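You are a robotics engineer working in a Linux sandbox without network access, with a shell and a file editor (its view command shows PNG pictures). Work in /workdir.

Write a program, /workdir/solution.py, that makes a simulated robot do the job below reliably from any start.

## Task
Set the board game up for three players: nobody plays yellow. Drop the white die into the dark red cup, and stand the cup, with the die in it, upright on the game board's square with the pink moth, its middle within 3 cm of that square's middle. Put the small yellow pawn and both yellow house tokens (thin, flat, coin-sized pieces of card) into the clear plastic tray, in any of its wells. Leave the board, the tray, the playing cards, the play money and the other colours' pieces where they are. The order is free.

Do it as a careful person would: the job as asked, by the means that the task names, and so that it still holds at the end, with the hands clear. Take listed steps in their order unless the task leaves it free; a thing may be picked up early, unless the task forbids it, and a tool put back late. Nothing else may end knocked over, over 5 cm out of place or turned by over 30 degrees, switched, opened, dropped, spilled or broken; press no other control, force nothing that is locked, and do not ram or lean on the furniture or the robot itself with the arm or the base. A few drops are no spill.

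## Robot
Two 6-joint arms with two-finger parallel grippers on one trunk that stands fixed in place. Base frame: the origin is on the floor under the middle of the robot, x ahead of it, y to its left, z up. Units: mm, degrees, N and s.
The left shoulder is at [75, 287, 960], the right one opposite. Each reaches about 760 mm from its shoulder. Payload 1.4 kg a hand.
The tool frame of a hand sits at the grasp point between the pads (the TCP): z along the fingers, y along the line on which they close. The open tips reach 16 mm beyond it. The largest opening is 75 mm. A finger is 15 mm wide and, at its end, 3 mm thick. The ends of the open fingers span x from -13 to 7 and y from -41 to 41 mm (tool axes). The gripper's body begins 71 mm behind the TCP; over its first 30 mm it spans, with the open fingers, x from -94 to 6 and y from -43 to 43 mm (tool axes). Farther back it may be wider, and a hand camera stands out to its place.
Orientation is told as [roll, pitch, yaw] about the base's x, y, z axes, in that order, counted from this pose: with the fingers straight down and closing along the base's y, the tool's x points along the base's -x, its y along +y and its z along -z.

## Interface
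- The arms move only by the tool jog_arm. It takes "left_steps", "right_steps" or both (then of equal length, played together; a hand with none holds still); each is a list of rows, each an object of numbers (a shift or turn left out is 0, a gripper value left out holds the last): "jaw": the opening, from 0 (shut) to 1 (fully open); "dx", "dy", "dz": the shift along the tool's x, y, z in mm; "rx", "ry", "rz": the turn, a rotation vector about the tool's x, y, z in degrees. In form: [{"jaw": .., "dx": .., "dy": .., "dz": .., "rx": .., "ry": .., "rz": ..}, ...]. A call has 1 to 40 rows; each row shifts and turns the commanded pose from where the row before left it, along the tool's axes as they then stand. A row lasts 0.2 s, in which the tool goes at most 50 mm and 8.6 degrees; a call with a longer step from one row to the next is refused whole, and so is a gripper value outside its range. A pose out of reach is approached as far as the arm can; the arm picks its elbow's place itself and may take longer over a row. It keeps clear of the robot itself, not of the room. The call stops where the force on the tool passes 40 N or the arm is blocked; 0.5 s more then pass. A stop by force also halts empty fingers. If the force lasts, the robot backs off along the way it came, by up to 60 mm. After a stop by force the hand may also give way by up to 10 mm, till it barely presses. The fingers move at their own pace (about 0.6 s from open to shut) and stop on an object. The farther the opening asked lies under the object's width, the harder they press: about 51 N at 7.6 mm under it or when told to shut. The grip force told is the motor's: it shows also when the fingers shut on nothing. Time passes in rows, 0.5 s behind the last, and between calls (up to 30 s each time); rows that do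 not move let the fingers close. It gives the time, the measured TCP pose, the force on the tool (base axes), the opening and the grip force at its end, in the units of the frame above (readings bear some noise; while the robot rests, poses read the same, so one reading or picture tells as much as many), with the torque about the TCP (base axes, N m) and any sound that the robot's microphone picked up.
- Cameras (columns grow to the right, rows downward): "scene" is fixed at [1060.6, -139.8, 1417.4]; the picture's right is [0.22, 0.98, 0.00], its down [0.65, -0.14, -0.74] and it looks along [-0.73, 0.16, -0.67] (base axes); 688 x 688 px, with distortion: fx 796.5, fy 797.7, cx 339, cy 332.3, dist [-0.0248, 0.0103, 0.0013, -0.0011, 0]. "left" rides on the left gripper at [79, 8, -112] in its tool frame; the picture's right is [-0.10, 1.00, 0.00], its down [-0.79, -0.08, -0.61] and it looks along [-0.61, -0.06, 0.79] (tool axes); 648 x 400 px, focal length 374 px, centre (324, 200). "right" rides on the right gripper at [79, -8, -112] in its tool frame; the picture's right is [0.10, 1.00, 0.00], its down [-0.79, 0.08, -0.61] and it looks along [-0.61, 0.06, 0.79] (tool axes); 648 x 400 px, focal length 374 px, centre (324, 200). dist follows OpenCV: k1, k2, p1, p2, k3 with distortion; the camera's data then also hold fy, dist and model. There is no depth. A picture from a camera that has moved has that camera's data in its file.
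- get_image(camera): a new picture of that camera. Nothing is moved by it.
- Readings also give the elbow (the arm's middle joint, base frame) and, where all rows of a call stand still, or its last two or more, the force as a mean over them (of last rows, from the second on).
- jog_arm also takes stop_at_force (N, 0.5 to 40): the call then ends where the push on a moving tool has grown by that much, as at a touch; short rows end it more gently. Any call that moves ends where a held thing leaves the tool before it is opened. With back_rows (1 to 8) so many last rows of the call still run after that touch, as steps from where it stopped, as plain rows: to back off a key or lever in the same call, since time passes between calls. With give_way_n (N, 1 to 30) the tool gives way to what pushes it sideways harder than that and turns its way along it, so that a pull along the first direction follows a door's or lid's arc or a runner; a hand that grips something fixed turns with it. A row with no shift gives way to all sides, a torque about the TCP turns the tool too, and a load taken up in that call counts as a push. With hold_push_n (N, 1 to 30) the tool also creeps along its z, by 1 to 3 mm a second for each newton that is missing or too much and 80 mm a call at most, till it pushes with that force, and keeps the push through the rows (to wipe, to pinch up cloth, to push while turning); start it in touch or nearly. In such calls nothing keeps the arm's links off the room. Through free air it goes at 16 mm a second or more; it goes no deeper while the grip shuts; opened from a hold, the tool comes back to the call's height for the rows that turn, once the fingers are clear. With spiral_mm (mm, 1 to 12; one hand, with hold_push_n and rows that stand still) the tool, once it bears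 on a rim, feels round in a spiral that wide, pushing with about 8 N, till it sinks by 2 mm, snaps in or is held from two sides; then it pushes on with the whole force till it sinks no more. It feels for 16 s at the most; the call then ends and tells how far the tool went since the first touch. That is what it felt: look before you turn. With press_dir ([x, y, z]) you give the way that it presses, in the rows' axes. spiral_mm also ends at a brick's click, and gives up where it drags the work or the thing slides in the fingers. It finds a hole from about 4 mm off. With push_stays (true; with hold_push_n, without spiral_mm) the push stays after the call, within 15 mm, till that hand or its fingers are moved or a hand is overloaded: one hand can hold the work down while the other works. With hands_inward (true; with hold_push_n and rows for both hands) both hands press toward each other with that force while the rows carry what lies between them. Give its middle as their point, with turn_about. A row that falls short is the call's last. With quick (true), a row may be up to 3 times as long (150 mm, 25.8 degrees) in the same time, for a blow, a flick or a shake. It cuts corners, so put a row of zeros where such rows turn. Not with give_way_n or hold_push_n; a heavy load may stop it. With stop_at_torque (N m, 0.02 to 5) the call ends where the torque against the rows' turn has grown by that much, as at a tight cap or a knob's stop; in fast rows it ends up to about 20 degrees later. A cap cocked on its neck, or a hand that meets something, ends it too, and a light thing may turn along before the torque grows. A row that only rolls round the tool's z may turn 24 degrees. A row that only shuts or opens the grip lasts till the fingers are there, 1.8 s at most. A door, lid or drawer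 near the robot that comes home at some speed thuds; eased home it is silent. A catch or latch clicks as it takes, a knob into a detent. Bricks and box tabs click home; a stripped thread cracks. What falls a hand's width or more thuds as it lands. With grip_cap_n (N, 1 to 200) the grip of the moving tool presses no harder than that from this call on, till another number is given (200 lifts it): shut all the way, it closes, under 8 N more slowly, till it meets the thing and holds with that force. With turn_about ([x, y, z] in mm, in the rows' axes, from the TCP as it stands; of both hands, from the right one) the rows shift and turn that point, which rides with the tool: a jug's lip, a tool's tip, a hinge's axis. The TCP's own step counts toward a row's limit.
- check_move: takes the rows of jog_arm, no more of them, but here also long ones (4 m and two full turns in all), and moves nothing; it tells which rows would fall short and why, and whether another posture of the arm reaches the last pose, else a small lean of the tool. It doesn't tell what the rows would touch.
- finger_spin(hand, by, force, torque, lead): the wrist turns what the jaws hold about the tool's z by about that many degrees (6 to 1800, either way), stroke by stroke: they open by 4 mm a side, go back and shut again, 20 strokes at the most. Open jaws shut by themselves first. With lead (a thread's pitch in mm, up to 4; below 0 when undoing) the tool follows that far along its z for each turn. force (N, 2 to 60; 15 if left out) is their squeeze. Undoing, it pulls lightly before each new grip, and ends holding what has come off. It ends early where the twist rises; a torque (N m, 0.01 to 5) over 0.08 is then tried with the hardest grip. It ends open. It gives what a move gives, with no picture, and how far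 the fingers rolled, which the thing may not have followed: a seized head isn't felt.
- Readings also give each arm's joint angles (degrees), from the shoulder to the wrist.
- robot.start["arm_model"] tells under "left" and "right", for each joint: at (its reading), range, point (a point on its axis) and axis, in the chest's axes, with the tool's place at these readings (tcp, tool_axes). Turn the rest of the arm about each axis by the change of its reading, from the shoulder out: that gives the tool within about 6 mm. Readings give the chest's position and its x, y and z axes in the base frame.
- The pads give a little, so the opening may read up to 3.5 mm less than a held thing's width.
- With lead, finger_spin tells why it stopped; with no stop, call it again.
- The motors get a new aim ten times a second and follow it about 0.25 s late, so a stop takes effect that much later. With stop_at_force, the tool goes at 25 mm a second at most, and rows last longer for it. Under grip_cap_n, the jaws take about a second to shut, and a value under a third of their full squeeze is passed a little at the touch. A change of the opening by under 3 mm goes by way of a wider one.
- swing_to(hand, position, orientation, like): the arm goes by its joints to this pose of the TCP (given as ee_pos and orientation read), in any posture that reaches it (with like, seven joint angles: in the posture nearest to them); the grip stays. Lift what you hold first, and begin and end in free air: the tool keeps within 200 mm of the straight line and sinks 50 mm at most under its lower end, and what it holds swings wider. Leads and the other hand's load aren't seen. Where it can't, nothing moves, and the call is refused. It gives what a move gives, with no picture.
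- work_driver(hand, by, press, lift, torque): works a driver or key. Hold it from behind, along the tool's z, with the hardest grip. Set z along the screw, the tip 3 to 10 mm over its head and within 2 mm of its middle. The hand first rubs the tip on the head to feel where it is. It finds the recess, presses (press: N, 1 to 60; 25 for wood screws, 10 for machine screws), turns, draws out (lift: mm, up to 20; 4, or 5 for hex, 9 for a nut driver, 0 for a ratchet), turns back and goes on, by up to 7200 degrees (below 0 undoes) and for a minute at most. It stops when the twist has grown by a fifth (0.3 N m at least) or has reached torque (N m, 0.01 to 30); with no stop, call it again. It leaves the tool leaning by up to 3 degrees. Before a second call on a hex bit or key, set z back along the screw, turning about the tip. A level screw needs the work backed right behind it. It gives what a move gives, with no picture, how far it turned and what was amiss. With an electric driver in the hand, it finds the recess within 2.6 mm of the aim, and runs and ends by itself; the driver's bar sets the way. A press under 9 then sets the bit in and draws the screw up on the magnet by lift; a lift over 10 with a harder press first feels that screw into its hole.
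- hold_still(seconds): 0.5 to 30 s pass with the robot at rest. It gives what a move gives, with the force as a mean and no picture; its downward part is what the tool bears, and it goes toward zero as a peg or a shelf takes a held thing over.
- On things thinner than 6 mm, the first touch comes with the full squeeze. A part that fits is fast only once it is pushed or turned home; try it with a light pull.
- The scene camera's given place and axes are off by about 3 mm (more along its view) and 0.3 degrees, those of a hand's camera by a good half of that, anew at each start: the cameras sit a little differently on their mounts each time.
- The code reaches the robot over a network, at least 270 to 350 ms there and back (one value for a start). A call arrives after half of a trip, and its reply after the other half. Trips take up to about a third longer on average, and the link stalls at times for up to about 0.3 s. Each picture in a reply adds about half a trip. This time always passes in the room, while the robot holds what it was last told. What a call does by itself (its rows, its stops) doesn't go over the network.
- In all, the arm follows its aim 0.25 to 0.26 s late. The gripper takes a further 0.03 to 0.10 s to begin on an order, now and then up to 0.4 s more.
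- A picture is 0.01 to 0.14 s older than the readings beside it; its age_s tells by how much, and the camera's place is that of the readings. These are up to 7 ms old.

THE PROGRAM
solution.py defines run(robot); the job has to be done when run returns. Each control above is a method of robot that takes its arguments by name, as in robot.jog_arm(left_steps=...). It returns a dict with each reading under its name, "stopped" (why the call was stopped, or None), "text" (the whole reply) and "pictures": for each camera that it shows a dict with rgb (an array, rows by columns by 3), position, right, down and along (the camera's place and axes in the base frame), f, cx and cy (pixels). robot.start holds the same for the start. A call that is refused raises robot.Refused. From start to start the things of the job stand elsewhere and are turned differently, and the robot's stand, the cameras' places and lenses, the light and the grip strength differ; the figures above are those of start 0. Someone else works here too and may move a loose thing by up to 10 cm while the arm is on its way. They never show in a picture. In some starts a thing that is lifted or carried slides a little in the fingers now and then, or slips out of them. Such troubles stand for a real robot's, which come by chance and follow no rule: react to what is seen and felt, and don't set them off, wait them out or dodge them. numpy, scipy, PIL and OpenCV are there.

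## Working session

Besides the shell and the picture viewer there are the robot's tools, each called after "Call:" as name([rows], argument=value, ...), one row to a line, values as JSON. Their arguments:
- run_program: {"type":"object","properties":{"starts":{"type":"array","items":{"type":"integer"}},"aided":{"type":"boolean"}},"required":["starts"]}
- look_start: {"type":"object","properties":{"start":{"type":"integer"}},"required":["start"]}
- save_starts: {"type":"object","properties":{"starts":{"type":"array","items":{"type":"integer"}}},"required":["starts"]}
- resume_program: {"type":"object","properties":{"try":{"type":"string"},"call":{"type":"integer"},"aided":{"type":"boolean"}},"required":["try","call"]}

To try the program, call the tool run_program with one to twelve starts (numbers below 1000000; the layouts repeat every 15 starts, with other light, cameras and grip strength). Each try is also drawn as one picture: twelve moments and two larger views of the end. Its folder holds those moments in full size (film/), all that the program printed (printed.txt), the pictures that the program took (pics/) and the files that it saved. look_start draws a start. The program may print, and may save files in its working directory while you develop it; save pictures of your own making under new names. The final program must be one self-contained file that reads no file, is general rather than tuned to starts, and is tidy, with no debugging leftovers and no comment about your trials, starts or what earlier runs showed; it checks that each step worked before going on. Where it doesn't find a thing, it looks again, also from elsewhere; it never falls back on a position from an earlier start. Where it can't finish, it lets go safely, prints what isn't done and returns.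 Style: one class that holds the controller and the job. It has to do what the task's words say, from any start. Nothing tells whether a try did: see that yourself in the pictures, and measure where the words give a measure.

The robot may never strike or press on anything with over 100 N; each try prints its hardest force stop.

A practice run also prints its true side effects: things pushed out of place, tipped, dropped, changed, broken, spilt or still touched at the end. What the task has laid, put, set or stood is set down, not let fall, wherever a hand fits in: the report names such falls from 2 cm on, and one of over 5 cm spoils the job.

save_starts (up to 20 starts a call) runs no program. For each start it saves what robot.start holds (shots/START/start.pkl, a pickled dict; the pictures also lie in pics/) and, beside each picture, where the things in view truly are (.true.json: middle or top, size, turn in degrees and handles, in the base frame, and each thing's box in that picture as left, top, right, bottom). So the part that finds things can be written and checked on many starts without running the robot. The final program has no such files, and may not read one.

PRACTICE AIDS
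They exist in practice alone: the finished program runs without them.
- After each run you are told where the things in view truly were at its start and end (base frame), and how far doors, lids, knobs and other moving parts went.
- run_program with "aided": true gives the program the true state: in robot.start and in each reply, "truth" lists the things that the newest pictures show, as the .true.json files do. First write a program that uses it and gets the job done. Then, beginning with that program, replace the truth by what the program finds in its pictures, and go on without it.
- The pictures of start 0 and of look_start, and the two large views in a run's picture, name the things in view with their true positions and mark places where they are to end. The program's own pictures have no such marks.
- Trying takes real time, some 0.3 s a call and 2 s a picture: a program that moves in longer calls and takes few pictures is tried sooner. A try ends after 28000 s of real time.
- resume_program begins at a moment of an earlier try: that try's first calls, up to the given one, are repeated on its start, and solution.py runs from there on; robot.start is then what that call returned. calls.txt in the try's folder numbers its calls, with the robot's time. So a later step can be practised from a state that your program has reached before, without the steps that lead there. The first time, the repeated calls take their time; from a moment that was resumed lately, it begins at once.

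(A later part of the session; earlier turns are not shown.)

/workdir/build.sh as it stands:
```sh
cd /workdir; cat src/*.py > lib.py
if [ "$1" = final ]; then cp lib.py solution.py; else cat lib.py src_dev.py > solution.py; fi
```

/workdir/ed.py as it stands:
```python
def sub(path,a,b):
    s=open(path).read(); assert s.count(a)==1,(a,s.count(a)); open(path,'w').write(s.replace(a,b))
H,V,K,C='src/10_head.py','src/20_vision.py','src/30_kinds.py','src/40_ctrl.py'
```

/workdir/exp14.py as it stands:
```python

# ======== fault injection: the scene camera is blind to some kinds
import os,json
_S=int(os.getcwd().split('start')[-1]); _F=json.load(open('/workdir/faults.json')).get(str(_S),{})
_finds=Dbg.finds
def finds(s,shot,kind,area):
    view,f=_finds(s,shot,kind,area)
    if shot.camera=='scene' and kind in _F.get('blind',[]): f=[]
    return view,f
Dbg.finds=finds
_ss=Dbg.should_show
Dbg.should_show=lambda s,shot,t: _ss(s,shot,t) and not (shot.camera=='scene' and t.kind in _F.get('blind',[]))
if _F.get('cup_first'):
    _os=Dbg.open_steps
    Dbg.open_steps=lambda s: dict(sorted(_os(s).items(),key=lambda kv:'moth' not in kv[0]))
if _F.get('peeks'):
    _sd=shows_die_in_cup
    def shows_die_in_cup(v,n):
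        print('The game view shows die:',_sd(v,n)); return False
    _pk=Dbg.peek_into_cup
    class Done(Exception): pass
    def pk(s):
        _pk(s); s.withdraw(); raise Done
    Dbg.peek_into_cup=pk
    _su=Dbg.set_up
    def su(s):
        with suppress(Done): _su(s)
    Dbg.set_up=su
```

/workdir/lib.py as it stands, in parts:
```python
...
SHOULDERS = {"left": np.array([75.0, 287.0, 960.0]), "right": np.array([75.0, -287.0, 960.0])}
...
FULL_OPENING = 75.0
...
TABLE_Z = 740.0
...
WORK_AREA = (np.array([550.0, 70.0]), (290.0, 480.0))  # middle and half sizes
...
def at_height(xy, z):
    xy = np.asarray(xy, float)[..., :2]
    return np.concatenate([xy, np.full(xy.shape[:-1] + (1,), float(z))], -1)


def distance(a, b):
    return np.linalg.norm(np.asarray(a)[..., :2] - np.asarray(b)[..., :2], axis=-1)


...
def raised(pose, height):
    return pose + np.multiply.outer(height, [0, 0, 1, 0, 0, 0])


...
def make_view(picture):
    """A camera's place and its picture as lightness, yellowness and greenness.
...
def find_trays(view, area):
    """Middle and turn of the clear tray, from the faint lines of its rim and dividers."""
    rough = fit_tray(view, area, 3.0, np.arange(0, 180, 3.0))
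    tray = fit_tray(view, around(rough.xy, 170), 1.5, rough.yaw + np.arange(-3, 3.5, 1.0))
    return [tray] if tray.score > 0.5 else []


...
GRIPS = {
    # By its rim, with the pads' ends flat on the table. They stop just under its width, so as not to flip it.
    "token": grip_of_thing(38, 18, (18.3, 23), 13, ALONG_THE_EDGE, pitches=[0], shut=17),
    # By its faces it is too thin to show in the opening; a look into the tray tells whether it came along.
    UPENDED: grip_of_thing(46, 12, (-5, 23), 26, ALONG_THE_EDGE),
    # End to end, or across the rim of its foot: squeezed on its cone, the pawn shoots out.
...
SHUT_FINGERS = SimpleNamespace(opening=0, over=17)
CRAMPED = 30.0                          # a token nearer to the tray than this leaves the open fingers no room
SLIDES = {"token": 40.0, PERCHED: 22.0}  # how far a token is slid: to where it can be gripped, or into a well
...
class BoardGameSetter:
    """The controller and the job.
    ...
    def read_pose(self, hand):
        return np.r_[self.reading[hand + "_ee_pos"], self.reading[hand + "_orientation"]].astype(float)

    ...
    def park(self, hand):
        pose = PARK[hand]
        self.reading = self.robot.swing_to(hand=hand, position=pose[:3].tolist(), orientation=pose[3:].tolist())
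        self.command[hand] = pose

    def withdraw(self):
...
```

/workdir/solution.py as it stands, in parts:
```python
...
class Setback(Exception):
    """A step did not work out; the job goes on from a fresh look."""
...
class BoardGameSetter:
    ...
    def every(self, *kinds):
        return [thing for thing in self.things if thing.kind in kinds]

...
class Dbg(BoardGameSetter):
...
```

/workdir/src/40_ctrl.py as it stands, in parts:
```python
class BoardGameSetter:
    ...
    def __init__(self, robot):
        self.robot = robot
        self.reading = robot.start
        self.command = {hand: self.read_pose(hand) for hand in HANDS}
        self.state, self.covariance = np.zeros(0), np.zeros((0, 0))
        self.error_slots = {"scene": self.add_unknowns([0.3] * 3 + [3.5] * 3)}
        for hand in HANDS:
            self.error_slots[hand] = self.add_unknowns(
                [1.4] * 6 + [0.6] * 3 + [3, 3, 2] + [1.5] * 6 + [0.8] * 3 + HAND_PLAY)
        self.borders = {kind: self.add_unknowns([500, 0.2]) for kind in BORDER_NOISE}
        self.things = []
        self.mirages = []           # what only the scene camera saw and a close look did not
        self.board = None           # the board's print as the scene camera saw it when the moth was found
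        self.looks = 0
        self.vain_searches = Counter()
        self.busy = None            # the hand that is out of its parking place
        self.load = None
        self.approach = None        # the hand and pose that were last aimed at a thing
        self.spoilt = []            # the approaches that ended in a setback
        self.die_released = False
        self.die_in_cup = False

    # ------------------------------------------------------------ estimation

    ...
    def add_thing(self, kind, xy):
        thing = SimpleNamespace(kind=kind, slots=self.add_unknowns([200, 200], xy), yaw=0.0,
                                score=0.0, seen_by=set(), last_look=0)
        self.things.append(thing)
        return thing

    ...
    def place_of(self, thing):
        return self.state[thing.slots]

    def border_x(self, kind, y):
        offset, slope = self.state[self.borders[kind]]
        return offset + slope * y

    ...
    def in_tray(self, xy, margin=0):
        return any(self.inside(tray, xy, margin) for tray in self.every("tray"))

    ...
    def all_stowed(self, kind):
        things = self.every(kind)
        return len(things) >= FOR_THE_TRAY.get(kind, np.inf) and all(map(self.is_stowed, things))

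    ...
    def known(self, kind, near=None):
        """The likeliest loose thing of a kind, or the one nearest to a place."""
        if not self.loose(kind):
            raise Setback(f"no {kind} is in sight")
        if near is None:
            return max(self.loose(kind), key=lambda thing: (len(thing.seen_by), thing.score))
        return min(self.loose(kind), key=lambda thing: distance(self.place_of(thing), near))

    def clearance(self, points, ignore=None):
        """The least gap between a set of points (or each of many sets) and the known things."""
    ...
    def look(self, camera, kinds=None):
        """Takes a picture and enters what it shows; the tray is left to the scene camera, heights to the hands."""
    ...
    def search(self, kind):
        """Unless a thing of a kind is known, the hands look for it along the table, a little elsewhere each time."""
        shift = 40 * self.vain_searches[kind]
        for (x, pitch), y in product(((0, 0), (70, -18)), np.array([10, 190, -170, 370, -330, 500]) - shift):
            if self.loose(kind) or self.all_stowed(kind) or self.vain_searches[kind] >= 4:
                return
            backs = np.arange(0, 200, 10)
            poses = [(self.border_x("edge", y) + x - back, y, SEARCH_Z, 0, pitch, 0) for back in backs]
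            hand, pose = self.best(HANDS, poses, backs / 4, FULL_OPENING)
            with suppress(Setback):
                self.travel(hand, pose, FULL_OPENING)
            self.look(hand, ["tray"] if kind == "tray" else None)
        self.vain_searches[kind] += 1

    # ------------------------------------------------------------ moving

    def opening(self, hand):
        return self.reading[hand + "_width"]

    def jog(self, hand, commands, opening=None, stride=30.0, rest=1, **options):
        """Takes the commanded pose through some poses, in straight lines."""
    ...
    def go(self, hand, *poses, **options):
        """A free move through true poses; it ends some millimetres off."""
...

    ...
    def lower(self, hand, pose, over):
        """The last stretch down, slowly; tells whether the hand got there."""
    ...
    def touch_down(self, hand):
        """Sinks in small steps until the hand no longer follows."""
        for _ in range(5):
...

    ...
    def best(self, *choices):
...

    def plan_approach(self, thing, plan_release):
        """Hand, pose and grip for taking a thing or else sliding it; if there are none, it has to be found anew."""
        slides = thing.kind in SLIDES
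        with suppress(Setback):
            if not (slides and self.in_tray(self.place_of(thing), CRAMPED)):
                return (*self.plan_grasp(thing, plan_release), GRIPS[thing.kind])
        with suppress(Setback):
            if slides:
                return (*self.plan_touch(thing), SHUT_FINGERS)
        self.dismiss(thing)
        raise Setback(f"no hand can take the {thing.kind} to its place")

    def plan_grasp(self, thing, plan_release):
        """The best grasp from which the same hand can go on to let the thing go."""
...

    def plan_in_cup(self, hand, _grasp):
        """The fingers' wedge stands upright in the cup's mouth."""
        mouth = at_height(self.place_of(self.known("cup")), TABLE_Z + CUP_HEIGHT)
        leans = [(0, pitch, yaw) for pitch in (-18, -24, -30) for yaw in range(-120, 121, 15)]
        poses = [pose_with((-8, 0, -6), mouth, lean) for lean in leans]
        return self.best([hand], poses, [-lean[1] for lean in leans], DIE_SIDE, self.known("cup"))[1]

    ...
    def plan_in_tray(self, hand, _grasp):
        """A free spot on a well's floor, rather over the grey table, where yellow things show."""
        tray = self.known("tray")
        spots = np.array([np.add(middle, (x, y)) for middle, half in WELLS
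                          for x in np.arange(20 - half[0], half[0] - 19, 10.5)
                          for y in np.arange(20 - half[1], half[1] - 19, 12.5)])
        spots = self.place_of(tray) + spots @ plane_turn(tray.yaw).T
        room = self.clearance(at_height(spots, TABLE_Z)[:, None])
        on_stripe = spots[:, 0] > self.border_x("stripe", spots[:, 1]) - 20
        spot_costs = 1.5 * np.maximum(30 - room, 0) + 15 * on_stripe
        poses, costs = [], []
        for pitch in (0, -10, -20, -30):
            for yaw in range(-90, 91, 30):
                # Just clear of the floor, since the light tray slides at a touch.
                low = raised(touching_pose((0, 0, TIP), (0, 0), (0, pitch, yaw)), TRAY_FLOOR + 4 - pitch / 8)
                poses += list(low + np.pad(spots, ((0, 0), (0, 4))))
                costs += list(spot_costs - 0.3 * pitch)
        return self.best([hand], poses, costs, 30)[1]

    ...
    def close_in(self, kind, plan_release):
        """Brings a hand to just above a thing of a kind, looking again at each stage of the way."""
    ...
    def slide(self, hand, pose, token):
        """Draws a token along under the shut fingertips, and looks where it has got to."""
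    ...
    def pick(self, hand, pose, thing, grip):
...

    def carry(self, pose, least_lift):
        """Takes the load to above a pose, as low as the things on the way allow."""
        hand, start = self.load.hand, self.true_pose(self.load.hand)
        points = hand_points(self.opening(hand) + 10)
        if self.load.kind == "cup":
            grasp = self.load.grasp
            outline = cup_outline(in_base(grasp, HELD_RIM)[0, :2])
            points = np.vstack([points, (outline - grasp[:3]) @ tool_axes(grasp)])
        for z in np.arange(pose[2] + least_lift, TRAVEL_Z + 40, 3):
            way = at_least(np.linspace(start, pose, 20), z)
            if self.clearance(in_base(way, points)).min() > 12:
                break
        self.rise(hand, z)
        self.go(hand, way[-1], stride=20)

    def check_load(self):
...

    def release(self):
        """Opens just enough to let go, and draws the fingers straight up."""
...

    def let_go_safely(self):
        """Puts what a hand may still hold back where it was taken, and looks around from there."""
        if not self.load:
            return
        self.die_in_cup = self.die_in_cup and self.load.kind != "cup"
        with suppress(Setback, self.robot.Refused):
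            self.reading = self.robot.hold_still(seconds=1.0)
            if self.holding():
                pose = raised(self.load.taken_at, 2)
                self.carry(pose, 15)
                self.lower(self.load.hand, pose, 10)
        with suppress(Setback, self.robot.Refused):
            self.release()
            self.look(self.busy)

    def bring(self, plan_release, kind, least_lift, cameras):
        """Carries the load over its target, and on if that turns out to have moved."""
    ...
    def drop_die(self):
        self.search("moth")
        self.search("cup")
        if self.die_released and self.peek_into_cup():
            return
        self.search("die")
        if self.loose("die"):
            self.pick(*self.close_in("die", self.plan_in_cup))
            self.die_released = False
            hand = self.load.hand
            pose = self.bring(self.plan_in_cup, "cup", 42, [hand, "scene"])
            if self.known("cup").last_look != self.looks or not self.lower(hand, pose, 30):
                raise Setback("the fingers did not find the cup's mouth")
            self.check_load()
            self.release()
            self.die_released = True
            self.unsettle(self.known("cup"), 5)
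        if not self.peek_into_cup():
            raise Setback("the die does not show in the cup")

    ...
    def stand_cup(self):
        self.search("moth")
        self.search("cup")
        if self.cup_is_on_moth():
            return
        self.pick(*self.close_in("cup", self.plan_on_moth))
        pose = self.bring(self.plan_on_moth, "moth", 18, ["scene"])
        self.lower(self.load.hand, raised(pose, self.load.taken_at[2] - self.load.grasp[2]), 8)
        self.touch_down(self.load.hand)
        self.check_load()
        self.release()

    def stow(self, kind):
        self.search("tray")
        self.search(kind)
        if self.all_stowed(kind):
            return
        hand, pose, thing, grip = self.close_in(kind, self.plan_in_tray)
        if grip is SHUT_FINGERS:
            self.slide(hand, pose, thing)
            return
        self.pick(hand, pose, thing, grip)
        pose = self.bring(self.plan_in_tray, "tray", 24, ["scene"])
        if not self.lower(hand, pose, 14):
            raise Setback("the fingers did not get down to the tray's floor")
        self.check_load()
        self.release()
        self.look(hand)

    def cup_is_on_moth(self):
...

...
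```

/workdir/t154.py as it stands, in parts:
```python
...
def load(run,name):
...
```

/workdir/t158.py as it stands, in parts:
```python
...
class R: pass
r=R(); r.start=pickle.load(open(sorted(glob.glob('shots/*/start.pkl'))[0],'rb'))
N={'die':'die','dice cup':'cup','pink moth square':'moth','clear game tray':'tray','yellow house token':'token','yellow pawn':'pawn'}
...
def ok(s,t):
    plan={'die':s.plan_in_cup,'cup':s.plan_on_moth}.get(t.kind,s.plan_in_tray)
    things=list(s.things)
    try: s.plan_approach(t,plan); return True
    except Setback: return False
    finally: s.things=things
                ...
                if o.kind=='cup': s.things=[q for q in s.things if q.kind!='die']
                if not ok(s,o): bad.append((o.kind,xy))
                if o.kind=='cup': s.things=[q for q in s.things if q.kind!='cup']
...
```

```bash
cd /workdir && python - <<'E'
from ed import *
sub(C,'''        """Hand, pose and grip for taking a thing or else sliding it; if there are none, it has to be found anew."""
        slides = thing.kind in SLIDES
        with suppress(Setback):
            if not (slides and self.in_tray(self.place_of(thing), CRAMPED)):
                return (*self.plan_grasp(thing, plan_release), GRIPS[thing.kind])
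''','''        """Hand, pose and grip for taking a thing or else sliding it; if there are none, it has to be found anew."""
        slides = thing.kind in SLIDES
        cramped = slides and self.in_tray(self.place_of(thing), CRAMPED)
        for plan in () if cramped else (plan_release, self.plan_aside):
            with suppress(Setback):
                return (*self.plan_grasp(thing, plan), GRIPS[thing.kind])
''')
sub(C,'''    def plan_in_cup(self, hand, _grasp):
''','''    def plan_aside(self, hand, grasp):
        """A free spot near the middle of the table's edge, from where the other hand can take a thing on."""
        spots = np.array([(self.border_x("edge", y) + x, y) for x in (35, 60) for y in range(-80, 81, 20)])
        room = self.clearance(at_height(spots, TABLE_Z)[:, None])
        costs = np.maximum(70 - room, 0) - distance(spots, SHOULDERS[hand]) / 3
        poses = np.column_stack([spots, np.tile(grasp[2:], (len(spots), 1))])
        return self.best([hand], poses[room > 40], costs[room > 40], GRIPS["pawn"].opening)[1]

    def plan_in_cup(self, hand, _grasp):
''')
sub(C,'''        for pitch in (0, -10, -20, -30):
            for yaw in range(-90, 91, 30):''','''        for pitch, cost in ((0, 0), (-10, 3), (-20, 6), (-30, 9), (-42, 40)):
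            for yaw in range(-90, 91, 30):''')
sub(C,'''costs += list(spot_costs - 0.3 * pitch)''','''costs += list(spot_costs + cost)''')
sub(C,'''    def carry(self, pose, least_lift):
''','''    def fetch(self, kind, plan_release):
        """Takes a thing into a hand that can bring it to its place; False if it had to be shifted first."""
        hand, pose, thing, grip = self.close_in(kind, plan_release)
        if grip is SHUT_FINGERS:
            self.slide(hand, pose, thing)
            return False
        self.pick(hand, pose, thing, grip)
        with suppress(Setback):
            plan_release(hand, pose)
            return True
        aside = self.plan_aside(hand, pose)
        self.carry(aside, 18)
        self.set_down(aside)
        self.look(hand)
        return False

    def carry(self, pose, least_lift):
''')
sub(C,'''    def let_go_safely(self):
''','''    def set_down(self, pose):
        """Lowers the load onto the table or the board until it bears, and lets go."""
        self.lower(self.load.hand, raised(pose, self.load.taken_at[2] - self.load.grasp[2]), 8)
        self.touch_down(self.load.hand)
        self.check_load()
        self.release()

    def let_go_safely(self):
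''')
sub(C,'''            self.pick(*self.close_in("die", self.plan_in_cup))
            self.die_released = False
''','''            self.die_released = False
            if not self.fetch("die", self.plan_in_cup):
                return
''')
sub(C,'''        if self.cup_is_on_moth():
            return
        self.pick(*self.close_in("cup", self.plan_on_moth))
        pose = self.bring(self.plan_on_moth, "moth", 18, ["scene"])
        self.lower(self.load.hand, raised(pose, self.load.taken_at[2] - self.load.grasp[2]), 8)
        self.touch_down(self.load.hand)
        self.check_load()
        self.release()
''','''        if not self.cup_is_on_moth() and self.fetch("cup", self.plan_on_moth):
            self.set_down(self.bring(self.plan_on_moth, "moth", 18, ["scene"]))
''')
sub(C,'''        if self.all_stowed(kind):
            return
        hand, pose, thing, grip = self.close_in(kind, self.plan_in_tray)
        if grip is SHUT_FINGERS:
            self.slide(hand, pose, thing)
            return
        self.pick(hand, pose, thing, grip)
        pose = self.bring(self.plan_in_tray, "tray", 24, ["scene"])
''','''        if self.all_stowed(kind) or not self.fetch(kind, self.plan_in_tray):
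            return
        hand = self.load.hand
        pose = self.bring(self.plan_in_tray, "tray", 24, ["scene"])
''')
E
sed -n '/def drop_die/,/def peek/p' src/40_ctrl.py
```

```text
    def drop_die(self):
        self.search("moth")
        self.search("cup")
        if self.die_released and self.peek_into_cup():
            return
        self.search("die")
        if self.loose("die"):
            self.die_released = False
            if not self.fetch("die", self.plan_in_cup):
                return
            hand = self.load.hand
            pose = self.bring(self.plan_in_cup, "cup", 42, [hand, "scene"])
            if self.known("cup").last_look != self.looks or not self.lower(hand, pose, 30):
                raise Setback("the fingers did not find the cup's mouth")
            self.check_load()
            self.release()
            self.die_released = True
            self.unsettle(self.known("cup"), 5)
        if not self.peek_into_cup():
            raise Setback("the die does not show in the cup")

    def peek_into_cup(self):
```

```bash
cd /workdir && python - <<'E'
from ed import *
sub(C,'''costs[room > 40], GRIPS["pawn"].opening)[1]''','''costs[room > 40], FULL_OPENING)[1]''')
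sub(C,'''            self.die_released = False
            if not self.fetch("die", self.plan_in_cup):
                return
''','''            if not self.fetch("die", self.plan_in_cup):
                return
            self.die_released = False
''')
sub(C,'''        self.vain_searches[kind] += 1

''','''        self.vain_searches[kind] += 1

    def require(self, kind):
        """Searches for a thing without which a step cannot go on."""
        self.search(kind)
        return self.known(kind)

''')
sub(C,'''        self.search("moth")
        self.search("cup")
        if self.die_released''','''        self.search("moth")
        self.require("cup")
        if self.die_released''')
sub(C,'''        self.search("moth")
        self.search("cup")
        if not self.cup_is_on_moth()''','''        self.require("moth")
        self.require("cup")
        if not self.cup_is_on_moth()''')
sub(C,'''        self.search("tray")
        self.search(kind)''','''        self.require("tray")
        self.search(kind)''')
E
sed -i 's/        return self.known(kind)\n\n    # ---/X/' src/40_ctrl.py; sh build.sh; grep -n "def ranked" -A8 src/40_ctrl.py; python - <<'E'
import re
s=open('/workdir/t158.py').read()
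s=s.replace("    try: s.plan_approach(t,plan); return True\n","""    try:
        h,p,g=s.plan_approach(t,plan)
        if g is SHUT_FINGERS: return 'slide'
        try:
            q=plan(h,p); return True if q[4]>-40 else 'steep'
        except Setback:
            s.things=[q for q in s.things if q is not t]; a=s.plan_aside(h,p); t2=s.add_thing(t.kind,s.place_of(t)+(a-p)[:2]); t2.yaw=t.yaw
            try: s.plan_grasp(t2,plan); return 'aside-ok'
            except Setback: return 'aside-BAD'
""").replace("return False\n","return 'NONE'\n").replace("if not ok(s,o): bad.append((o.kind,xy))","if (w:=ok(s,o)) is not True: bad.append((o.kind+':'+w,xy))")
open('/workdir/t158.py','w').write(s)
E
(OMP_NUM_THREADS=1 python t158.py 0 1 2 3 4 5 6 7 > a.txt & OMP_NUM_THREADS=1 python t158.py 8 9 10 11 12 13 14 > b.txt; wait); cat a.txt b.txt
```

```text
403:    def ranked(self, hands, poses, costs, opening, ignore=None):
404-        """Yields hand and pose for the poses that are in reach and clear of things, the best first."""
405-        poses, costs = np.array(poses), np.array(costs, float)
406-        options = []
407-        for hand in hands:
408-            effort = strain(hand, poses)
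409-            reached = np.flatnonzero(effort < 1)
410-            if not len(reached):
411-                continue
Still running in the background as job /tmp/bash_jobs.1000/eedaa61b8613 (pid 11030).
```

```bash
cd /workdir && cat a.txt b.txt; ps aux | grep t158 | head
```

```text
0 pawn moved: pawn:steep[404. -44.] pawn:steep[399. -18.] pawn:steep[403. -35.] pawn:steep[483.  28.] pawn:steep[483.  24.] pawn:steep[427.   6.] || token moved: token:slide[524. 142.] token:slide[522. 116.] token:slide[505. 121.] token:slide[506. 133.] token:slide[521. 149.] token:slide[499. 157.] token:slide[500. 131.] token:slide[498. 140.] || token moved: token:slide[439. 199.] token:slide[501. 165.] token:slide[438. 226.] token:slide[437. 240.] token:slide[436. 203.] token:slide[437. 220.]
1 die moved: die:NONE[423. -72.] die:NONE[520. -58.] || pawn moved: pawn:steep[480. -13.] pawn:steep[433. -44.] pawn:steep[436. -40.] || token moved: token:slide[457. 138.] token:slide[427. 201.] token:slide[430. 203.]
2 
3 token moved: token:slide[445. 221.]
4 die moved: die:aside-ok[462. 128.] || tray moved: pawn:steep[751. 144.] token:steep[751. 144.] token:steep[751. 144.] pawn:steep[729.  99.] token:steep[729.  99.] token:steep[729.  99.] pawn:steep[747. 143.] token:steep[747. 143.] token:steep[747. 143.] || token moved: token:slide[501. 178.] token:slide[528. 200.] || token moved: token:slide[498. 120.]
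5 
8 pawn moved: pawn:NONE[474. 110.] || tray moved: pawn:steep[695. 118.] token:steep[695. 118.] token:steep[695. 118.] pawn:steep[709. 155.] token:steep[709. 155.] token:steep[709. 155.] || token moved: token:slide[548. 475.] token:slide[561. 370.] token:slide[568. 437.] token:slide[554. 429.] token:slide[586. 402.] token:slide[563. 452.]
9 cup moved: die:NONE[366. -20.] || pawn moved: pawn:steep[418.  22.] || token moved: token:slide[449. 201.]
10 tray moved: die:NONE[543. 122.] || token moved: token:slide[470. 205.] || token moved: token:slide[553. 421.]
11 die moved: die:NONE[437.  26.] token:slide[437.  26.] token:slide[354.  61.] token:slide[395. -11.] token:slide[401.  10.] token:slide[448. -14.] token:slide[380.   8.] token:slide[384.  11.] token:slide[413. -12.] token:slide[378.   6.] token:slide[422.  20.] token:slide[411.  10.] token:slide[393. -18.] token:slide[389.   2.] token:slide[413.  -5.] token:slide[418. -34.] token:slide[416. -37.] || cup moved: token:slide[421. -57.] token:slide[409. -28.] token:slide[447. -16.] token:slide[425.   6.] token:slide[400. -29.] token:slide[417. -11.] token:slide[401. -22.] token:slide[443. -11.] token:slide[413. -49.] token:slide[418. -52.] token:slide[423. -44.] token:slide[ 420. -116.] token:slide[430. -72.] token:slide[429. -11.] token:slide[429. -69.] token:slide[430. -32.] || pawn moved: token:slide[406. 195.] token:slide[350.  45.] token:slide[353. 138.] token:slide[347.  73.] token:slide[361.  24.] token:slide[348.  64.] token:slide[342. 132.] token:slide[420. 173.] token:slide[419. 165.] token:slide[414. 183.] token:slide[411. 137.] token:slide[353. 154.] token:slide[380. 163.] token:slide[350.  55.] token:slide[390. 145.] token:slide[399. 157.] || token moved: token:slide[411. 123.] token:slide[407. 129.] token:slide[406.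  88.] || token moved: token:slide[380. 395.] token:slide[411. 434.] token:slide[463. 423.] token:slide[429. 489.] token:slide[414. 429.] token:slide[420. 451.] token:slide[413. 518.] token:slide[348. 405.] token:slide[380. 514.] token:slide[389. 524.] token:slide[391. 534.] token:slide[368. 505.] token:slide[358. 483.] token:slide[459. 421.] token:slide[401. 523.] token:slide[438. 428.]
12 die moved: die:NONE[ 455. -107.] || cup moved: die:NONE[414. -89.] || token moved: token:slide[448. 149.] token:slide[452. 168.] token:slide[450. 208.] token:slide[450. 101.]
13 tray moved: token:slide[527. 205.]
agent    11355  0.0  0.0   4320  2572 ?        S    05:19   0:00 grep t158
```

```bash
cd /workdir && kill -- -$(cat /tmp/bash_jobs.1000/eedaa61b8613/pid); cat >> exp14.py <<'E'
if _F.get('aside'):
    _done=set(); _fetch=Dbg.fetch
    def fetch(s,kind,plan):
        def no(h,g): raise Setback('forced')
        if kind in _done: return _fetch(s,kind,plan)
        r=_fetch(s,kind,no); _done.add(kind); print('The game: set aside',kind,[s.place_of(t) for t in s.every(kind)]); return r
    Dbg.fetch=fetch
if _F.get('steep'):
    _best=Dbg.best
    import inspect
    def best(s,hands,poses,costs,*a):
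        if inspect.stack()[1].function=='plan_in_tray': costs=np.array(costs)-100*(np.array(poses)[:,4]<-40)
        return _best(s,hands,poses,costs,*a)
    Dbg.best=best
E
cat > faults.json <<'E'
{"4":{"cup_first":1,"peeks":1},"19":{"cup_first":1,"peeks":1},"7":{"aside":1},"34":{"aside":1},"2":{"aside":1},"49":{"steep":1},"8":{"steep":1}}
E
sh build.sh && cat exp14.py >> solution.py
```

```text
(no output)
```

Call:
run_program(starts=[4,19,7,34,2,49,8], aided=true)

```text
start 4: the program ran to its end; ended at 132 s after 55 calls; force stops 0; side effects: none; picture: runs/045_start4/film.png
truly, at the start (base frame, mm): die middle [449.0, 37.0, 746.0], turned -177.0 degrees; dice cup middle [476.0, -171.0, 778.0], turned -174.0 degrees; pink moth square top [595.0, -219.0, 741.0], turned -90.0 degrees; yellow pawn middle [475.0, 53.0, 745.0], turned -90.0 degrees; clear game tray middle [672.0, 171.0, 753.0], turned 134.0 degrees; yellow house token middle [488.0, 227.0, 740.0], turned 43.0 degrees; yellow house token middle [453.0, 185.0, 740.0], turned -43.0 degrees; yellow-backed purple crab card middle [493.0, -249.0, 740.0]; yellow-backed sand crab card middle [497.0, -249.0, 742.0]; yellow-backed golden moth card middle [500.0, -247.0, 744.0]; yellow-backed night moth card middle [499.0, -247.0, 743.0]; yellow-backed turtle card middle [495.0, -251.0, 741.0]; yellow-backed silver whale card middle [503.0, -247.0, 746.0]; yellow-backed red crane card middle [502.0, -248.0, 745.0]; yellow-backed speckled hen card middle [501.0, -250.0, 744.0]; yellow-backed starfish card middle [506.0, -253.0, 742.0]
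truly, at the end (base frame, mm): die middle [591.0, -217.0, 751.0], turned 11.0 degrees; dice cup middle [601.0, -221.0, 778.0], turned -174.0 degrees; pink moth square top [596.0, -218.0, 741.0], turned -90.0 degrees; yellow pawn middle [475.0, 53.0, 745.0], turned -90.0 degrees; clear game tray middle [672.0, 171.0, 753.0], turned 134.0 degrees; yellow house token middle [488.0, 227.0, 740.0], turned 43.0 degrees; yellow house token middle [453.0, 185.0, 740.0], turned -43.0 degrees; blue-backed golden carp card middle [504.0, -352.0, 746.0]; blue-backed squid card middle [500.0, -357.0, 741.0]; blue-backed blue whale card middle [502.0, -343.0, 741.0]; yellow-backed purple crab card middle [493.0, -249.0, 740.0]; yellow-backed turtle card middle [495.0, -251.0, 741.0]; blue-backed yellow fish card middle [503.0, -359.0, 742.0]; blue-backed green snail card middle [505.0, -342.0, 742.0]; blue-backed golden pheasant card middle [507.0, -353.0, 745.0]; yellow-backed sand crab card middle [497.0, -249.0, 742.0]
The game view shows die: True
The game view shows die: False

start 19: the program ran to its end; ended at 130 s after 55 calls; force stops 0; side effects: none; picture: runs/045_start19/film.png
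truly, at the start (base frame, mm): die middle [449.0, 37.0, 746.0], turned -177.0 degrees; dice cup middle [476.0, -171.0, 778.0], turned -174.0 degrees; pink moth square top [595.0, -219.0, 741.0], turned -90.0 degrees; yellow pawn middle [475.0, 53.0, 745.0], turned -90.0 degrees; clear game tray middle [672.0, 171.0, 753.0], turned 134.0 degrees; yellow house token middle [488.0, 227.0, 740.0], turned 43.0 degrees; yellow house token middle [453.0, 185.0, 740.0], turned -43.0 degrees; yellow-backed purple crab card middle [493.0, -249.0, 740.0]; yellow-backed golden moth card middle [500.0, -247.0, 744.0]; yellow-backed sand crab card middle [497.0, -249.0, 742.0]; yellow-backed night moth card middle [499.0, -247.0, 743.0]; yellow-backed turtle card middle [495.0, -251.0, 741.0]; yellow-backed silver whale card middle [503.0, -247.0, 746.0]; yellow-backed white egret card middle [503.0, -247.0, 745.0]; yellow-backed red crane card middle [502.0, -248.0, 745.0]; yellow-backed speckled hen card middle [501.0, -250.0, 744.0]
truly, at the end (base frame, mm): die middle [603.0, -219.0, 751.0], turned 4.0 degrees; dice cup middle [589.0, -217.0, 778.0], turned -178.0 degrees; pink moth square top [595.0, -219.0, 741.0], turned -90.0 degrees; yellow pawn middle [475.0, 53.0, 745.0], turned -90.0 degrees; clear game tray middle [672.0, 171.0, 753.0], turned 134.0 degrees; yellow house token middle [488.0, 227.0, 740.0], turned 43.0 degrees; yellow house token middle [453.0, 185.0, 740.0], turned -43.0 degrees; blue-backed golden carp card middle [504.0, -352.0, 746.0]; blue-backed squid card middle [500.0, -357.0, 741.0]; blue-backed blue whale card middle [502.0, -343.0, 741.0]; yellow-backed purple crab card middle [493.0, -249.0, 740.0]; yellow-backed turtle card middle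 [495.0, -251.0, 741.0]; blue-backed green snail card middle [505.0, -342.0, 742.0]; blue-backed yellow fish card middle [503.0, -359.0, 742.0]; blue-backed golden pheasant card middle [507.0, -353.0, 745.0]; yellow-backed sand crab card middle [497.0, -249.0, 742.0]
The game view shows die: True
The game view shows die: True

start 7: the program ran to its end; ended at 502 s after 221 calls; force stops 0; side effects: none; picture: runs/045_start7/film.png
truly, at the start (base frame, mm): die middle [453.0, 99.0, 746.0], turned -94.0 degrees; dice cup middle [415.0, -90.0, 778.0], turned -43.0 degrees; pink moth square top [545.0, -169.0, 741.0], turned -90.0 degrees; yellow pawn middle [425.0, 103.0, 745.0], turned -90.0 degrees; clear game tray middle [618.0, 191.0, 753.0], turned -176.0 degrees; yellow house token middle [466.0, 62.0, 740.0], turned -41.0 degrees; yellow house token middle [389.0, 428.0, 740.0], turned -169.0 degrees; yellow-backed purple crab card middle [443.0, -199.0, 740.0]; yellow-backed golden moth card middle [450.0, -197.0, 744.0]; yellow-backed night moth card middle [449.0, -197.0, 743.0]; yellow-backed sand crab card middle [447.0, -199.0, 742.0]; yellow-backed silver whale card middle [453.0, -197.0, 746.0]; yellow-backed turtle card middle [445.0, -201.0, 741.0]; yellow-backed white egret card middle [453.0, -197.0, 745.0]; yellow-backed red crane card middle [452.0, -198.0, 745.0]; yellow-backed speckled hen card middle [451.0, -200.0, 744.0]
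truly, at the end (base frame, mm): die middle [550.0, -166.0, 751.0], turned -122.0 degrees; dice cup middle [548.0, -166.0, 778.0], turned -43.0 degrees; pink moth square top [546.0, -168.0, 741.0], turned -90.0 degrees; yellow pawn middle [580.0, 119.0, 749.0], turned -14.0 degrees; clear game tray middle [618.0, 191.0, 753.0], turned -176.0 degrees; yellow house token middle [578.0, 159.0, 744.0], turned -46.0 degrees; yellow house token middle [577.0, 260.0, 744.0], turned -167.0 degrees; blue-backed golden carp card middle [454.0, -302.0, 746.0]; blue-backed squid card middle [450.0, -307.0, 741.0]; blue-backed pink moth card middle [449.0, -297.0, 740.0]; blue-backed yellow fish card middle [453.0, -309.0, 742.0]; blue-backed golden pheasant card middle [457.0, -303.0, 745.0]; blue-backed blue whale card middle [452.0, -293.0, 741.0]; blue-backed red beetle card middle [455.0, -307.0, 743.0]; blue-backed green carp card middle [457.0, -298.0, 745.0]; blue-backed brown snail card middle [457.0, -306.0, 744.0]
truly, parts that move: game box lid turns from 0 (shut) to 150 (open) degrees: -0 at the start, -0 to -0 on the way, -0 at the end
The game: set aside die [array([416.3,  21.2])]
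The game: set aside cup [array([443.9, -24.8])]
The game: set aside token [array([387.2, 432.7]), array([415.4, -21.4])]
The game: set aside pawn [array([413.4,  -0.5])]
The game is set up for three players.

start 34: the program ran to its end; ended at 517 s after 224 calls; force stops 0; side effects: yellow house token was let fall 4 cm into its place; picture: runs/045_start34/film.png
truly, at the start (base frame, mm): die middle [449.0, 37.0, 746.0], turned -177.0 degrees; dice cup middle [476.0, -171.0, 778.0], turned -174.0 degrees; pink moth square top [595.0, -219.0, 741.0], turned -90.0 degrees; yellow pawn middle [475.0, 53.0, 745.0], turned -90.0 degrees; clear game tray middle [672.0, 171.0, 753.0], turned 134.0 degrees; yellow house token middle [488.0, 227.0, 740.0], turned 43.0 degrees; yellow house token middle [453.0, 185.0, 740.0], turned -43.0 degrees; yellow-backed purple crab card middle [493.0, -249.0, 740.0]; yellow-backed golden moth card middle [500.0, -247.0, 744.0]; yellow-backed sand crab card middle [497.0, -249.0, 742.0]; yellow-backed night moth card middle [499.0, -247.0, 743.0]; yellow-backed silver whale card middle [503.0, -247.0, 746.0]; yellow-backed turtle card middle [495.0, -251.0, 741.0]; yellow-backed white egret card middle [503.0, -247.0, 745.0]; yellow-backed red crane card middle [502.0, -248.0, 745.0]; yellow-backed speckled hen card middle [501.0, -250.0, 744.0]
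truly, at the end (base frame, mm): dice cup middle [594.0, -221.0, 778.0], turned -178.0 degrees; pink moth square top [596.0, -218.0, 741.0], turned -90.0 degrees; yellow pawn middle [621.0, 120.0, 749.0], turned -50.0 degrees; clear game tray middle [672.0, 171.0, 753.0], turned 134.0 degrees; yellow house token middle [643.0, 180.0, 744.0], turned 45.0 degrees; yellow house token middle [603.0, 142.0, 744.0], turned -46.0 degrees; blue-backed pink moth card middle [499.0, -347.0, 740.0]; blue-backed golden carp card middle [504.0, -352.0, 746.0]; blue-backed squid card middle [500.0, -357.0, 741.0]; blue-backed blue whale card middle [502.0, -343.0, 741.0]; yellow-backed purple crab card middle [493.0, -249.0, 740.0]; yellow-backed turtle card middle [495.0, -251.0, 741.0]; blue-backed yellow fish card middle [503.0, -359.0, 742.0]; blue-backed green snail card middle [505.0, -342.0, 742.0]; blue-backed golden pheasant card middle [507.0, -353.0, 745.0]; yellow-backed sand crab card middle [497.0, -249.0, 742.0]
Setback: no hand can take the die to its place.
The game: set aside die [array([473.3, -81.8])]
The game: set aside cup [array([493. , -82.2])]
The game: set aside token [array([487. , 225.2]), array([466.2,  82.9])]
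STOP stopped in row 4 (left hand): the held thing left the tool; the commanded pose is now the measured one
Setback: a move ended early: stopped in row 4 (left hand): the held thing left the tool; the commanded pose is now the measured one.
The game: set aside pawn [array([466.7,  -1.1])]
The game is set up for three players.

start 2: the program ran to its end; ended at 569 s after 239 calls; force stops 0; side effects: none; picture: runs/045_start2/film.png
truly, at the start (base frame, mm): die middle [371.0, 4.0, 746.0], turned -86.0 degrees; dice cup middle [363.0, -83.0, 778.0], turned 0.0 degrees; pink moth square top [495.0, -219.0, 741.0], turned -90.0 degrees; yellow pawn middle [375.0, 53.0, 745.0], turned -90.0 degrees; clear game tray middle [543.0, 106.0, 753.0], turned 159.0 degrees; yellow house token middle [375.0, 177.0, 740.0], turned -112.0 degrees; yellow house token middle [378.0, 275.0, 740.0], turned -34.0 degrees; yellow-backed silver whale card middle [403.0, -247.0, 746.0]; yellow-backed golden moth card middle [400.0, -247.0, 744.0]; yellow-backed night moth card middle [399.0, -247.0, 743.0]; yellow-backed red crane card middle [402.0, -248.0, 745.0]; yellow-backed sand crab card middle [397.0, -249.0, 742.0]; yellow-backed purple crab card middle [393.0, -249.0, 740.0]; yellow-backed turtle card middle [395.0, -251.0, 741.0]; yellow-backed speckled hen card middle [401.0, -250.0, 744.0]; yellow-backed starfish card middle [406.0, -253.0, 742.0]
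truly, at the end (base frame, mm): die middle [489.0, -215.0, 751.0], turned -91.0 degrees; dice cup middle [490.0, -217.0, 778.0], turned 3.0 degrees; pink moth square top [495.0, -219.0, 741.0], turned -90.0 degrees; yellow pawn middle [528.0, 31.0, 749.0], turned 17.0 degrees; clear game tray middle [543.0, 106.0, 753.0], turned 159.0 degrees; yellow house token middle [489.0, 46.0, 744.0], turned -75.0 degrees; yellow house token middle [492.0, 97.0, 744.0], turned -46.0 degrees; blue-backed golden carp card middle [404.0, -352.0, 746.0]; blue-backed pink moth card middle [399.0, -347.0, 740.0]; blue-backed blue whale card middle [402.0, -343.0, 741.0]; blue-backed squid card middle [400.0, -357.0, 741.0]; blue-backed golden pheasant card middle [407.0, -353.0, 745.0]; blue-backed green carp card middle [407.0, -348.0, 745.0]; blue-backed green snail card middle [405.0, -342.0, 742.0]; blue-backed grey heron card middle [407.0, -344.0, 744.0]; blue-backed yellow fish card middle [403.0, -359.0, 742.0]
Setback: no hand can take the die to its place.
Setback: no hand can take the die to its place.
Setback: no hand can take the die to its place.
The game: set aside cup [array([389.9, -79.6])]
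The game: set aside token [array([375.5, 274.2]), array([362.8, -60.1])]
The game: set aside pawn [array([362. , -77.3])]
The game: set aside die [array([386. , -73.9])]
The game is set up for three players.

start 49: the program ran to its end; ended at 283 s after 122 calls; force stops 0; side effects: none; picture: runs/045_start49/film.png
truly, at the start (base frame, mm): die middle [449.0, 37.0, 746.0], turned -177.0 degrees; dice cup middle [476.0, -171.0, 778.0], turned -174.0 degrees; pink moth square top [595.0, -219.0, 741.0], turned -90.0 degrees; yellow pawn middle [475.0, 53.0, 745.0], turned -90.0 degrees; clear game tray middle [672.0, 171.0, 753.0], turned 134.0 degrees; yellow house token middle [488.0, 227.0, 740.0], turned 43.0 degrees; yellow house token middle [453.0, 185.0, 740.0], turned -43.0 degrees; yellow-backed purple crab card middle [493.0, -249.0, 740.0]; yellow-backed golden moth card middle [500.0, -247.0, 744.0]; yellow-backed night moth card middle [499.0, -247.0, 743.0]; yellow-backed sand crab card middle [497.0, -249.0, 742.0]; yellow-backed silver whale card middle [503.0, -247.0, 746.0]; yellow-backed turtle card middle [495.0, -251.0, 741.0]; yellow-backed red crane card middle [502.0, -248.0, 745.0]; yellow-backed speckled hen card middle [501.0, -250.0, 744.0]; yellow-backed starfish card middle [506.0, -253.0, 742.0]
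truly, at the end (base frame, mm): dice cup middle [597.0, -215.0, 778.0], turned -174.0 degrees; pink moth square top [596.0, -218.0, 741.0], turned -90.0 degrees; yellow pawn middle [606.0, 115.0, 749.0], turned -37.0 degrees; clear game tray middle [672.0, 171.0, 753.0], turned 134.0 degrees; yellow house token middle [626.0, 117.0, 744.0], turned 15.0 degrees; yellow house token middle [623.0, 156.0, 744.0], turned -45.0 degrees; blue-backed golden carp card middle [504.0, -352.0, 746.0]; blue-backed squid card middle [500.0, -357.0, 741.0]; blue-backed blue whale card middle [502.0, -343.0, 741.0]; yellow-backed purple crab card middle [493.0, -249.0, 740.0]; yellow-backed turtle card middle [495.0, -251.0, 741.0]; blue-backed green snail card middle [505.0, -342.0, 742.0]; blue-backed golden pheasant card middle [507.0, -353.0, 745.0]; yellow-backed sand crab card middle [497.0, -249.0, 742.0]; blue-backed green carp card middle [507.0, -348.0, 745.0]; blue-backed grey heron card middle [507.0, -344.0, 744.0]
The game is set up for three players.

start 8: the program ran to its end; ended at 306 s after 134 calls; force stops 0; side effects: none; picture: runs/045_start8/film.png
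truly, at the start (base frame, mm): die middle [398.0, 15.0, 746.0], turned 83.0 degrees; dice cup middle [417.0, -80.0, 778.0], turned 65.0 degrees; pink moth square top [545.0, -169.0, 741.0], turned -90.0 degrees; yellow pawn middle [425.0, 103.0, 745.0], turned -90.0 degrees; clear game tray middle [619.0, 164.0, 753.0], turned -19.0 degrees; yellow house token middle [426.0, 334.0, 740.0], turned -93.0 degrees; yellow house token middle [503.0, 399.0, 740.0], turned 13.0 degrees; yellow-backed golden moth card middle [450.0, -197.0, 744.0]; yellow-backed purple crab card middle [443.0, -199.0, 740.0]; yellow-backed silver whale card middle [453.0, -197.0, 746.0]; yellow-backed night moth card middle [449.0, -197.0, 743.0]; yellow-backed sand crab card middle [447.0, -199.0, 742.0]; yellow-backed red crane card middle [452.0, -198.0, 745.0]; yellow-backed turtle card middle [445.0, -201.0, 741.0]; yellow-backed speckled hen card middle [451.0, -200.0, 744.0]; yellow-backed starfish card middle [456.0, -203.0, 742.0]
truly, at the end (base frame, mm): dice cup middle [541.0, -169.0, 778.0], turned 66.0 degrees; pink moth square top [545.0, -169.0, 741.0], turned -90.0 degrees; yellow pawn middle [574.0, 93.0, 749.0], turned -5.0 degrees; clear game tray middle [619.0, 164.0, 753.0], turned -19.0 degrees; yellow house token middle [608.0, 249.0, 744.0], turned -135.0 degrees; yellow house token middle [594.0, 198.0, 744.0], turned -18.0 degrees; blue-backed golden carp card middle [454.0, -302.0, 746.0]; blue-backed squid card middle [450.0, -307.0, 741.0]; blue-backed pink moth card middle [449.0, -297.0, 740.0]; blue-backed blue whale card middle [452.0, -293.0, 741.0]; blue-backed golden pheasant card middle [457.0, -303.0, 745.0]; blue-backed green carp card middle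 [457.0, -298.0, 745.0]; blue-backed brown snail card middle [457.0, -306.0, 744.0]; blue-backed green snail card middle [455.0, -292.0, 742.0]; blue-backed grey heron card middle [457.0, -294.0, 744.0]; yellow-backed turtle card middle [445.0, -201.0, 741.0]
truly, parts that move: game box lid turns from 0 (shut) to 150 (open) degrees: -0 at the start, -0 to -0 on the way, -0 at the end
The game is set up for three players.
```

```bash
cd /workdir && python - <<'E'
from ed import *
sub(C,'''        self.reading = self.robot.swing_to(hand=hand, position=pose[:3].tolist(), orientation=pose[3:].tolist())
        self.command[hand] = pose
''','''        with suppress(self.robot.Refused):
            self.reading = self.robot.swing_to(hand=hand, position=pose[:3].tolist(), orientation=pose[3:].tolist())
            self.command[hand] = self.read_pose(hand) if self.reading["stopped"] else pose
''')
E
sh build.sh; cat > t159.py <<'E'
import json,cv2,glob,sys,pickle
from lib import *
class R: pass
r=R(); r.start=pickle.load(open(sorted(glob.glob('shots/*/start.pkl'))[0],'rb'))
s=BoardGameSetter(r)
try: s.best(['left'],np.zeros((0,6)),np.zeros(0),75)
except Exception as e: print('empty ->',repr(e))
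for f in sorted(glob.glob(f'runs/{sys.argv[1]}/pics/*scene.png')):
    j=json.load(open(f[:-3]+'json')); j['rgb']=cv2.imread(f)[...,::-1].copy()
    print(f[-13:],[(t.xy.round(),t.yaw,round(float(t.score),2)) for t in find_trays(make_view(j),WORK_AREA)])
E
python t159.py 042_start144; grep -c . runs/042_start144/calls.txt
```

```text
empty -> Setback('no clear pose is in reach')
000_scene.png [(array([574., 179.]), np.float64(175.0), 0.8)]
003_scene.png [(array([574., 179.]), np.float64(175.0), 0.8)]
037_scene.png [(array([574., 179.]), np.float64(175.0), 0.8)]
054_scene.png [(array([574., 179.]), np.float64(175.0), 0.8)]
066_scene.png [(array([574., 179.]), np.float64(175.0), 0.8)]
085_scene.png [(array([574., 179.]), np.float64(175.0), 0.77)]
097_scene.png [(array([572., 182.]), np.float64(175.0), 0.8)]
118_scene.png [(array([572., 183.]), np.float64(175.0), 0.76)]
128_scene.png [(array([569., 186.]), np.float64(175.0), 0.8)]
143_scene.png [(array([569., 187.]), np.float64(174.0), 0.7)]
154_scene.png [(array([568., 192.]), np.float64(175.0), 0.79)]
126
```

Call:
run_program(starts=[144], aided=true)

```text
start 144: the program ran to its end; ended at 2074 s after 837 calls; force stops 0; side effects: dice cup tipped; dice cup is still touched; picture: runs/046_start144/film.png
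truly, at the start (base frame, mm): die middle [373.0, 34.0, 746.0], turned 127.0 degrees; dice cup middle [400.0, -86.0, 778.0], turned 66.0 degrees; pink moth square top [495.0, -169.0, 741.0], turned -90.0 degrees; yellow pawn middle [375.0, 103.0, 745.0], turned -90.0 degrees; clear game tray middle [568.0, 180.0, 753.0], turned 175.0 degrees; yellow house token middle [394.0, 333.0, 740.0], turned 99.0 degrees; yellow house token middle [401.0, 214.0, 740.0], turned 69.0 degrees; yellow-backed silver whale card middle [403.0, -197.0, 746.0]; yellow-backed golden moth card middle [400.0, -197.0, 744.0]; yellow-backed white egret card middle [403.0, -197.0, 745.0]; yellow-backed night moth card middle [399.0, -197.0, 743.0]; yellow-backed red crane card middle [402.0, -198.0, 745.0]; yellow-backed sand crab card middle [397.0, -199.0, 742.0]; yellow-backed purple crab card middle [393.0, -199.0, 740.0]; yellow-backed turtle card middle [395.0, -201.0, 741.0]; yellow-backed speckled hen card middle [401.0, -200.0, 744.0]
truly, at the end (base frame, mm): die middle [498.0, -368.0, 748.0], turned -26.0 degrees; dice cup middle [201.0, -319.0, 968.0], turned -41.0 degrees; pink moth square top [495.0, -169.0, 741.0], turned -90.0 degrees; yellow pawn middle [564.0, 169.0, 749.0], turned -164.0 degrees; clear game tray middle [537.0, 194.0, 753.0], turned 173.0 degrees; yellow house token middle [505.0, 176.0, 744.0], turned 100.0 degrees; yellow house token middle [504.0, 136.0, 744.0], turned 73.0 degrees; blue-backed golden carp card middle [404.0, -302.0, 746.0]; blue-backed pink moth card middle [399.0, -297.0, 740.0]; blue-backed golden pheasant card middle [407.0, -303.0, 745.0]; blue-backed blue whale card middle [402.0, -293.0, 741.0]; blue-backed green carp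 card middle [407.0, -298.0, 745.0]; blue-backed brown snail card middle [407.0, -306.0, 744.0]; blue-backed green snail card middle [405.0, -292.0, 742.0]; blue-backed grey heron card middle [407.0, -294.0, 744.0]; yellow-backed turtle card middle [395.0, -201.0, 741.0]
truly, parts that move: game box lid turns from 0 (shut) to 150 (open) degrees: -0 at the start, -0 to -0 on the way, -0 at the end
Setback: the cup is not in the fingers.
Setback: the die does not show in the cup.
Setback: the die does not show in the cup.
Setback: the cup does not show from close by.
Setback: the cup does not show from close by.
Setback: a move ended early: left hand out of reach, approached as far as the arm can.
Setback: a move ended early: left hand out of reach, approached as far as the arm can.
Setback: no hand can take the token to its place.
Setback: a move ended early: left hand out of reach, approached as far as the arm can.
Setback: no pawn is in sight.
Setback: the die does not show in the cup.
Setback: the die does not show in the cup.
Setback: the die does not show in the cup.
Setback: the cup does not show from close by.
Setback: the cup does not show from close by.
Setback: the cup does not show from close by.
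Setback: no hand can take the token to its place.
Setback: no hand can take the token to its place.
Setback: no hand can take the token to its place.
Setback: the die does not show in the cup.
Setback: the die does not show in the cup.
Setback: the die does not show in the cup.
Setback: the cup does not show from close by.
Setback: the cup does not show from close by.
Setback: the cup does not show from close by.
Setback: no hand can take the token to its place.
Setback: no hand can take the token to its place.
Setback: no hand can take the token to its place.
Setback: the die does not show in the cup.
Setback: the die does not show in the cup.
Setback: the die does not show in the cup.
Setback: the cup does not show from close by.
Setback: the cup does not show from close by.
Setback: the cup does not show from close by.
Setback: no hand can take the token to its place.
Setback: no hand can take the token to its place.
Setback: no hand can take the token to its place.
Not done: the die is not in the cup; the cup is not on the moth square.
```

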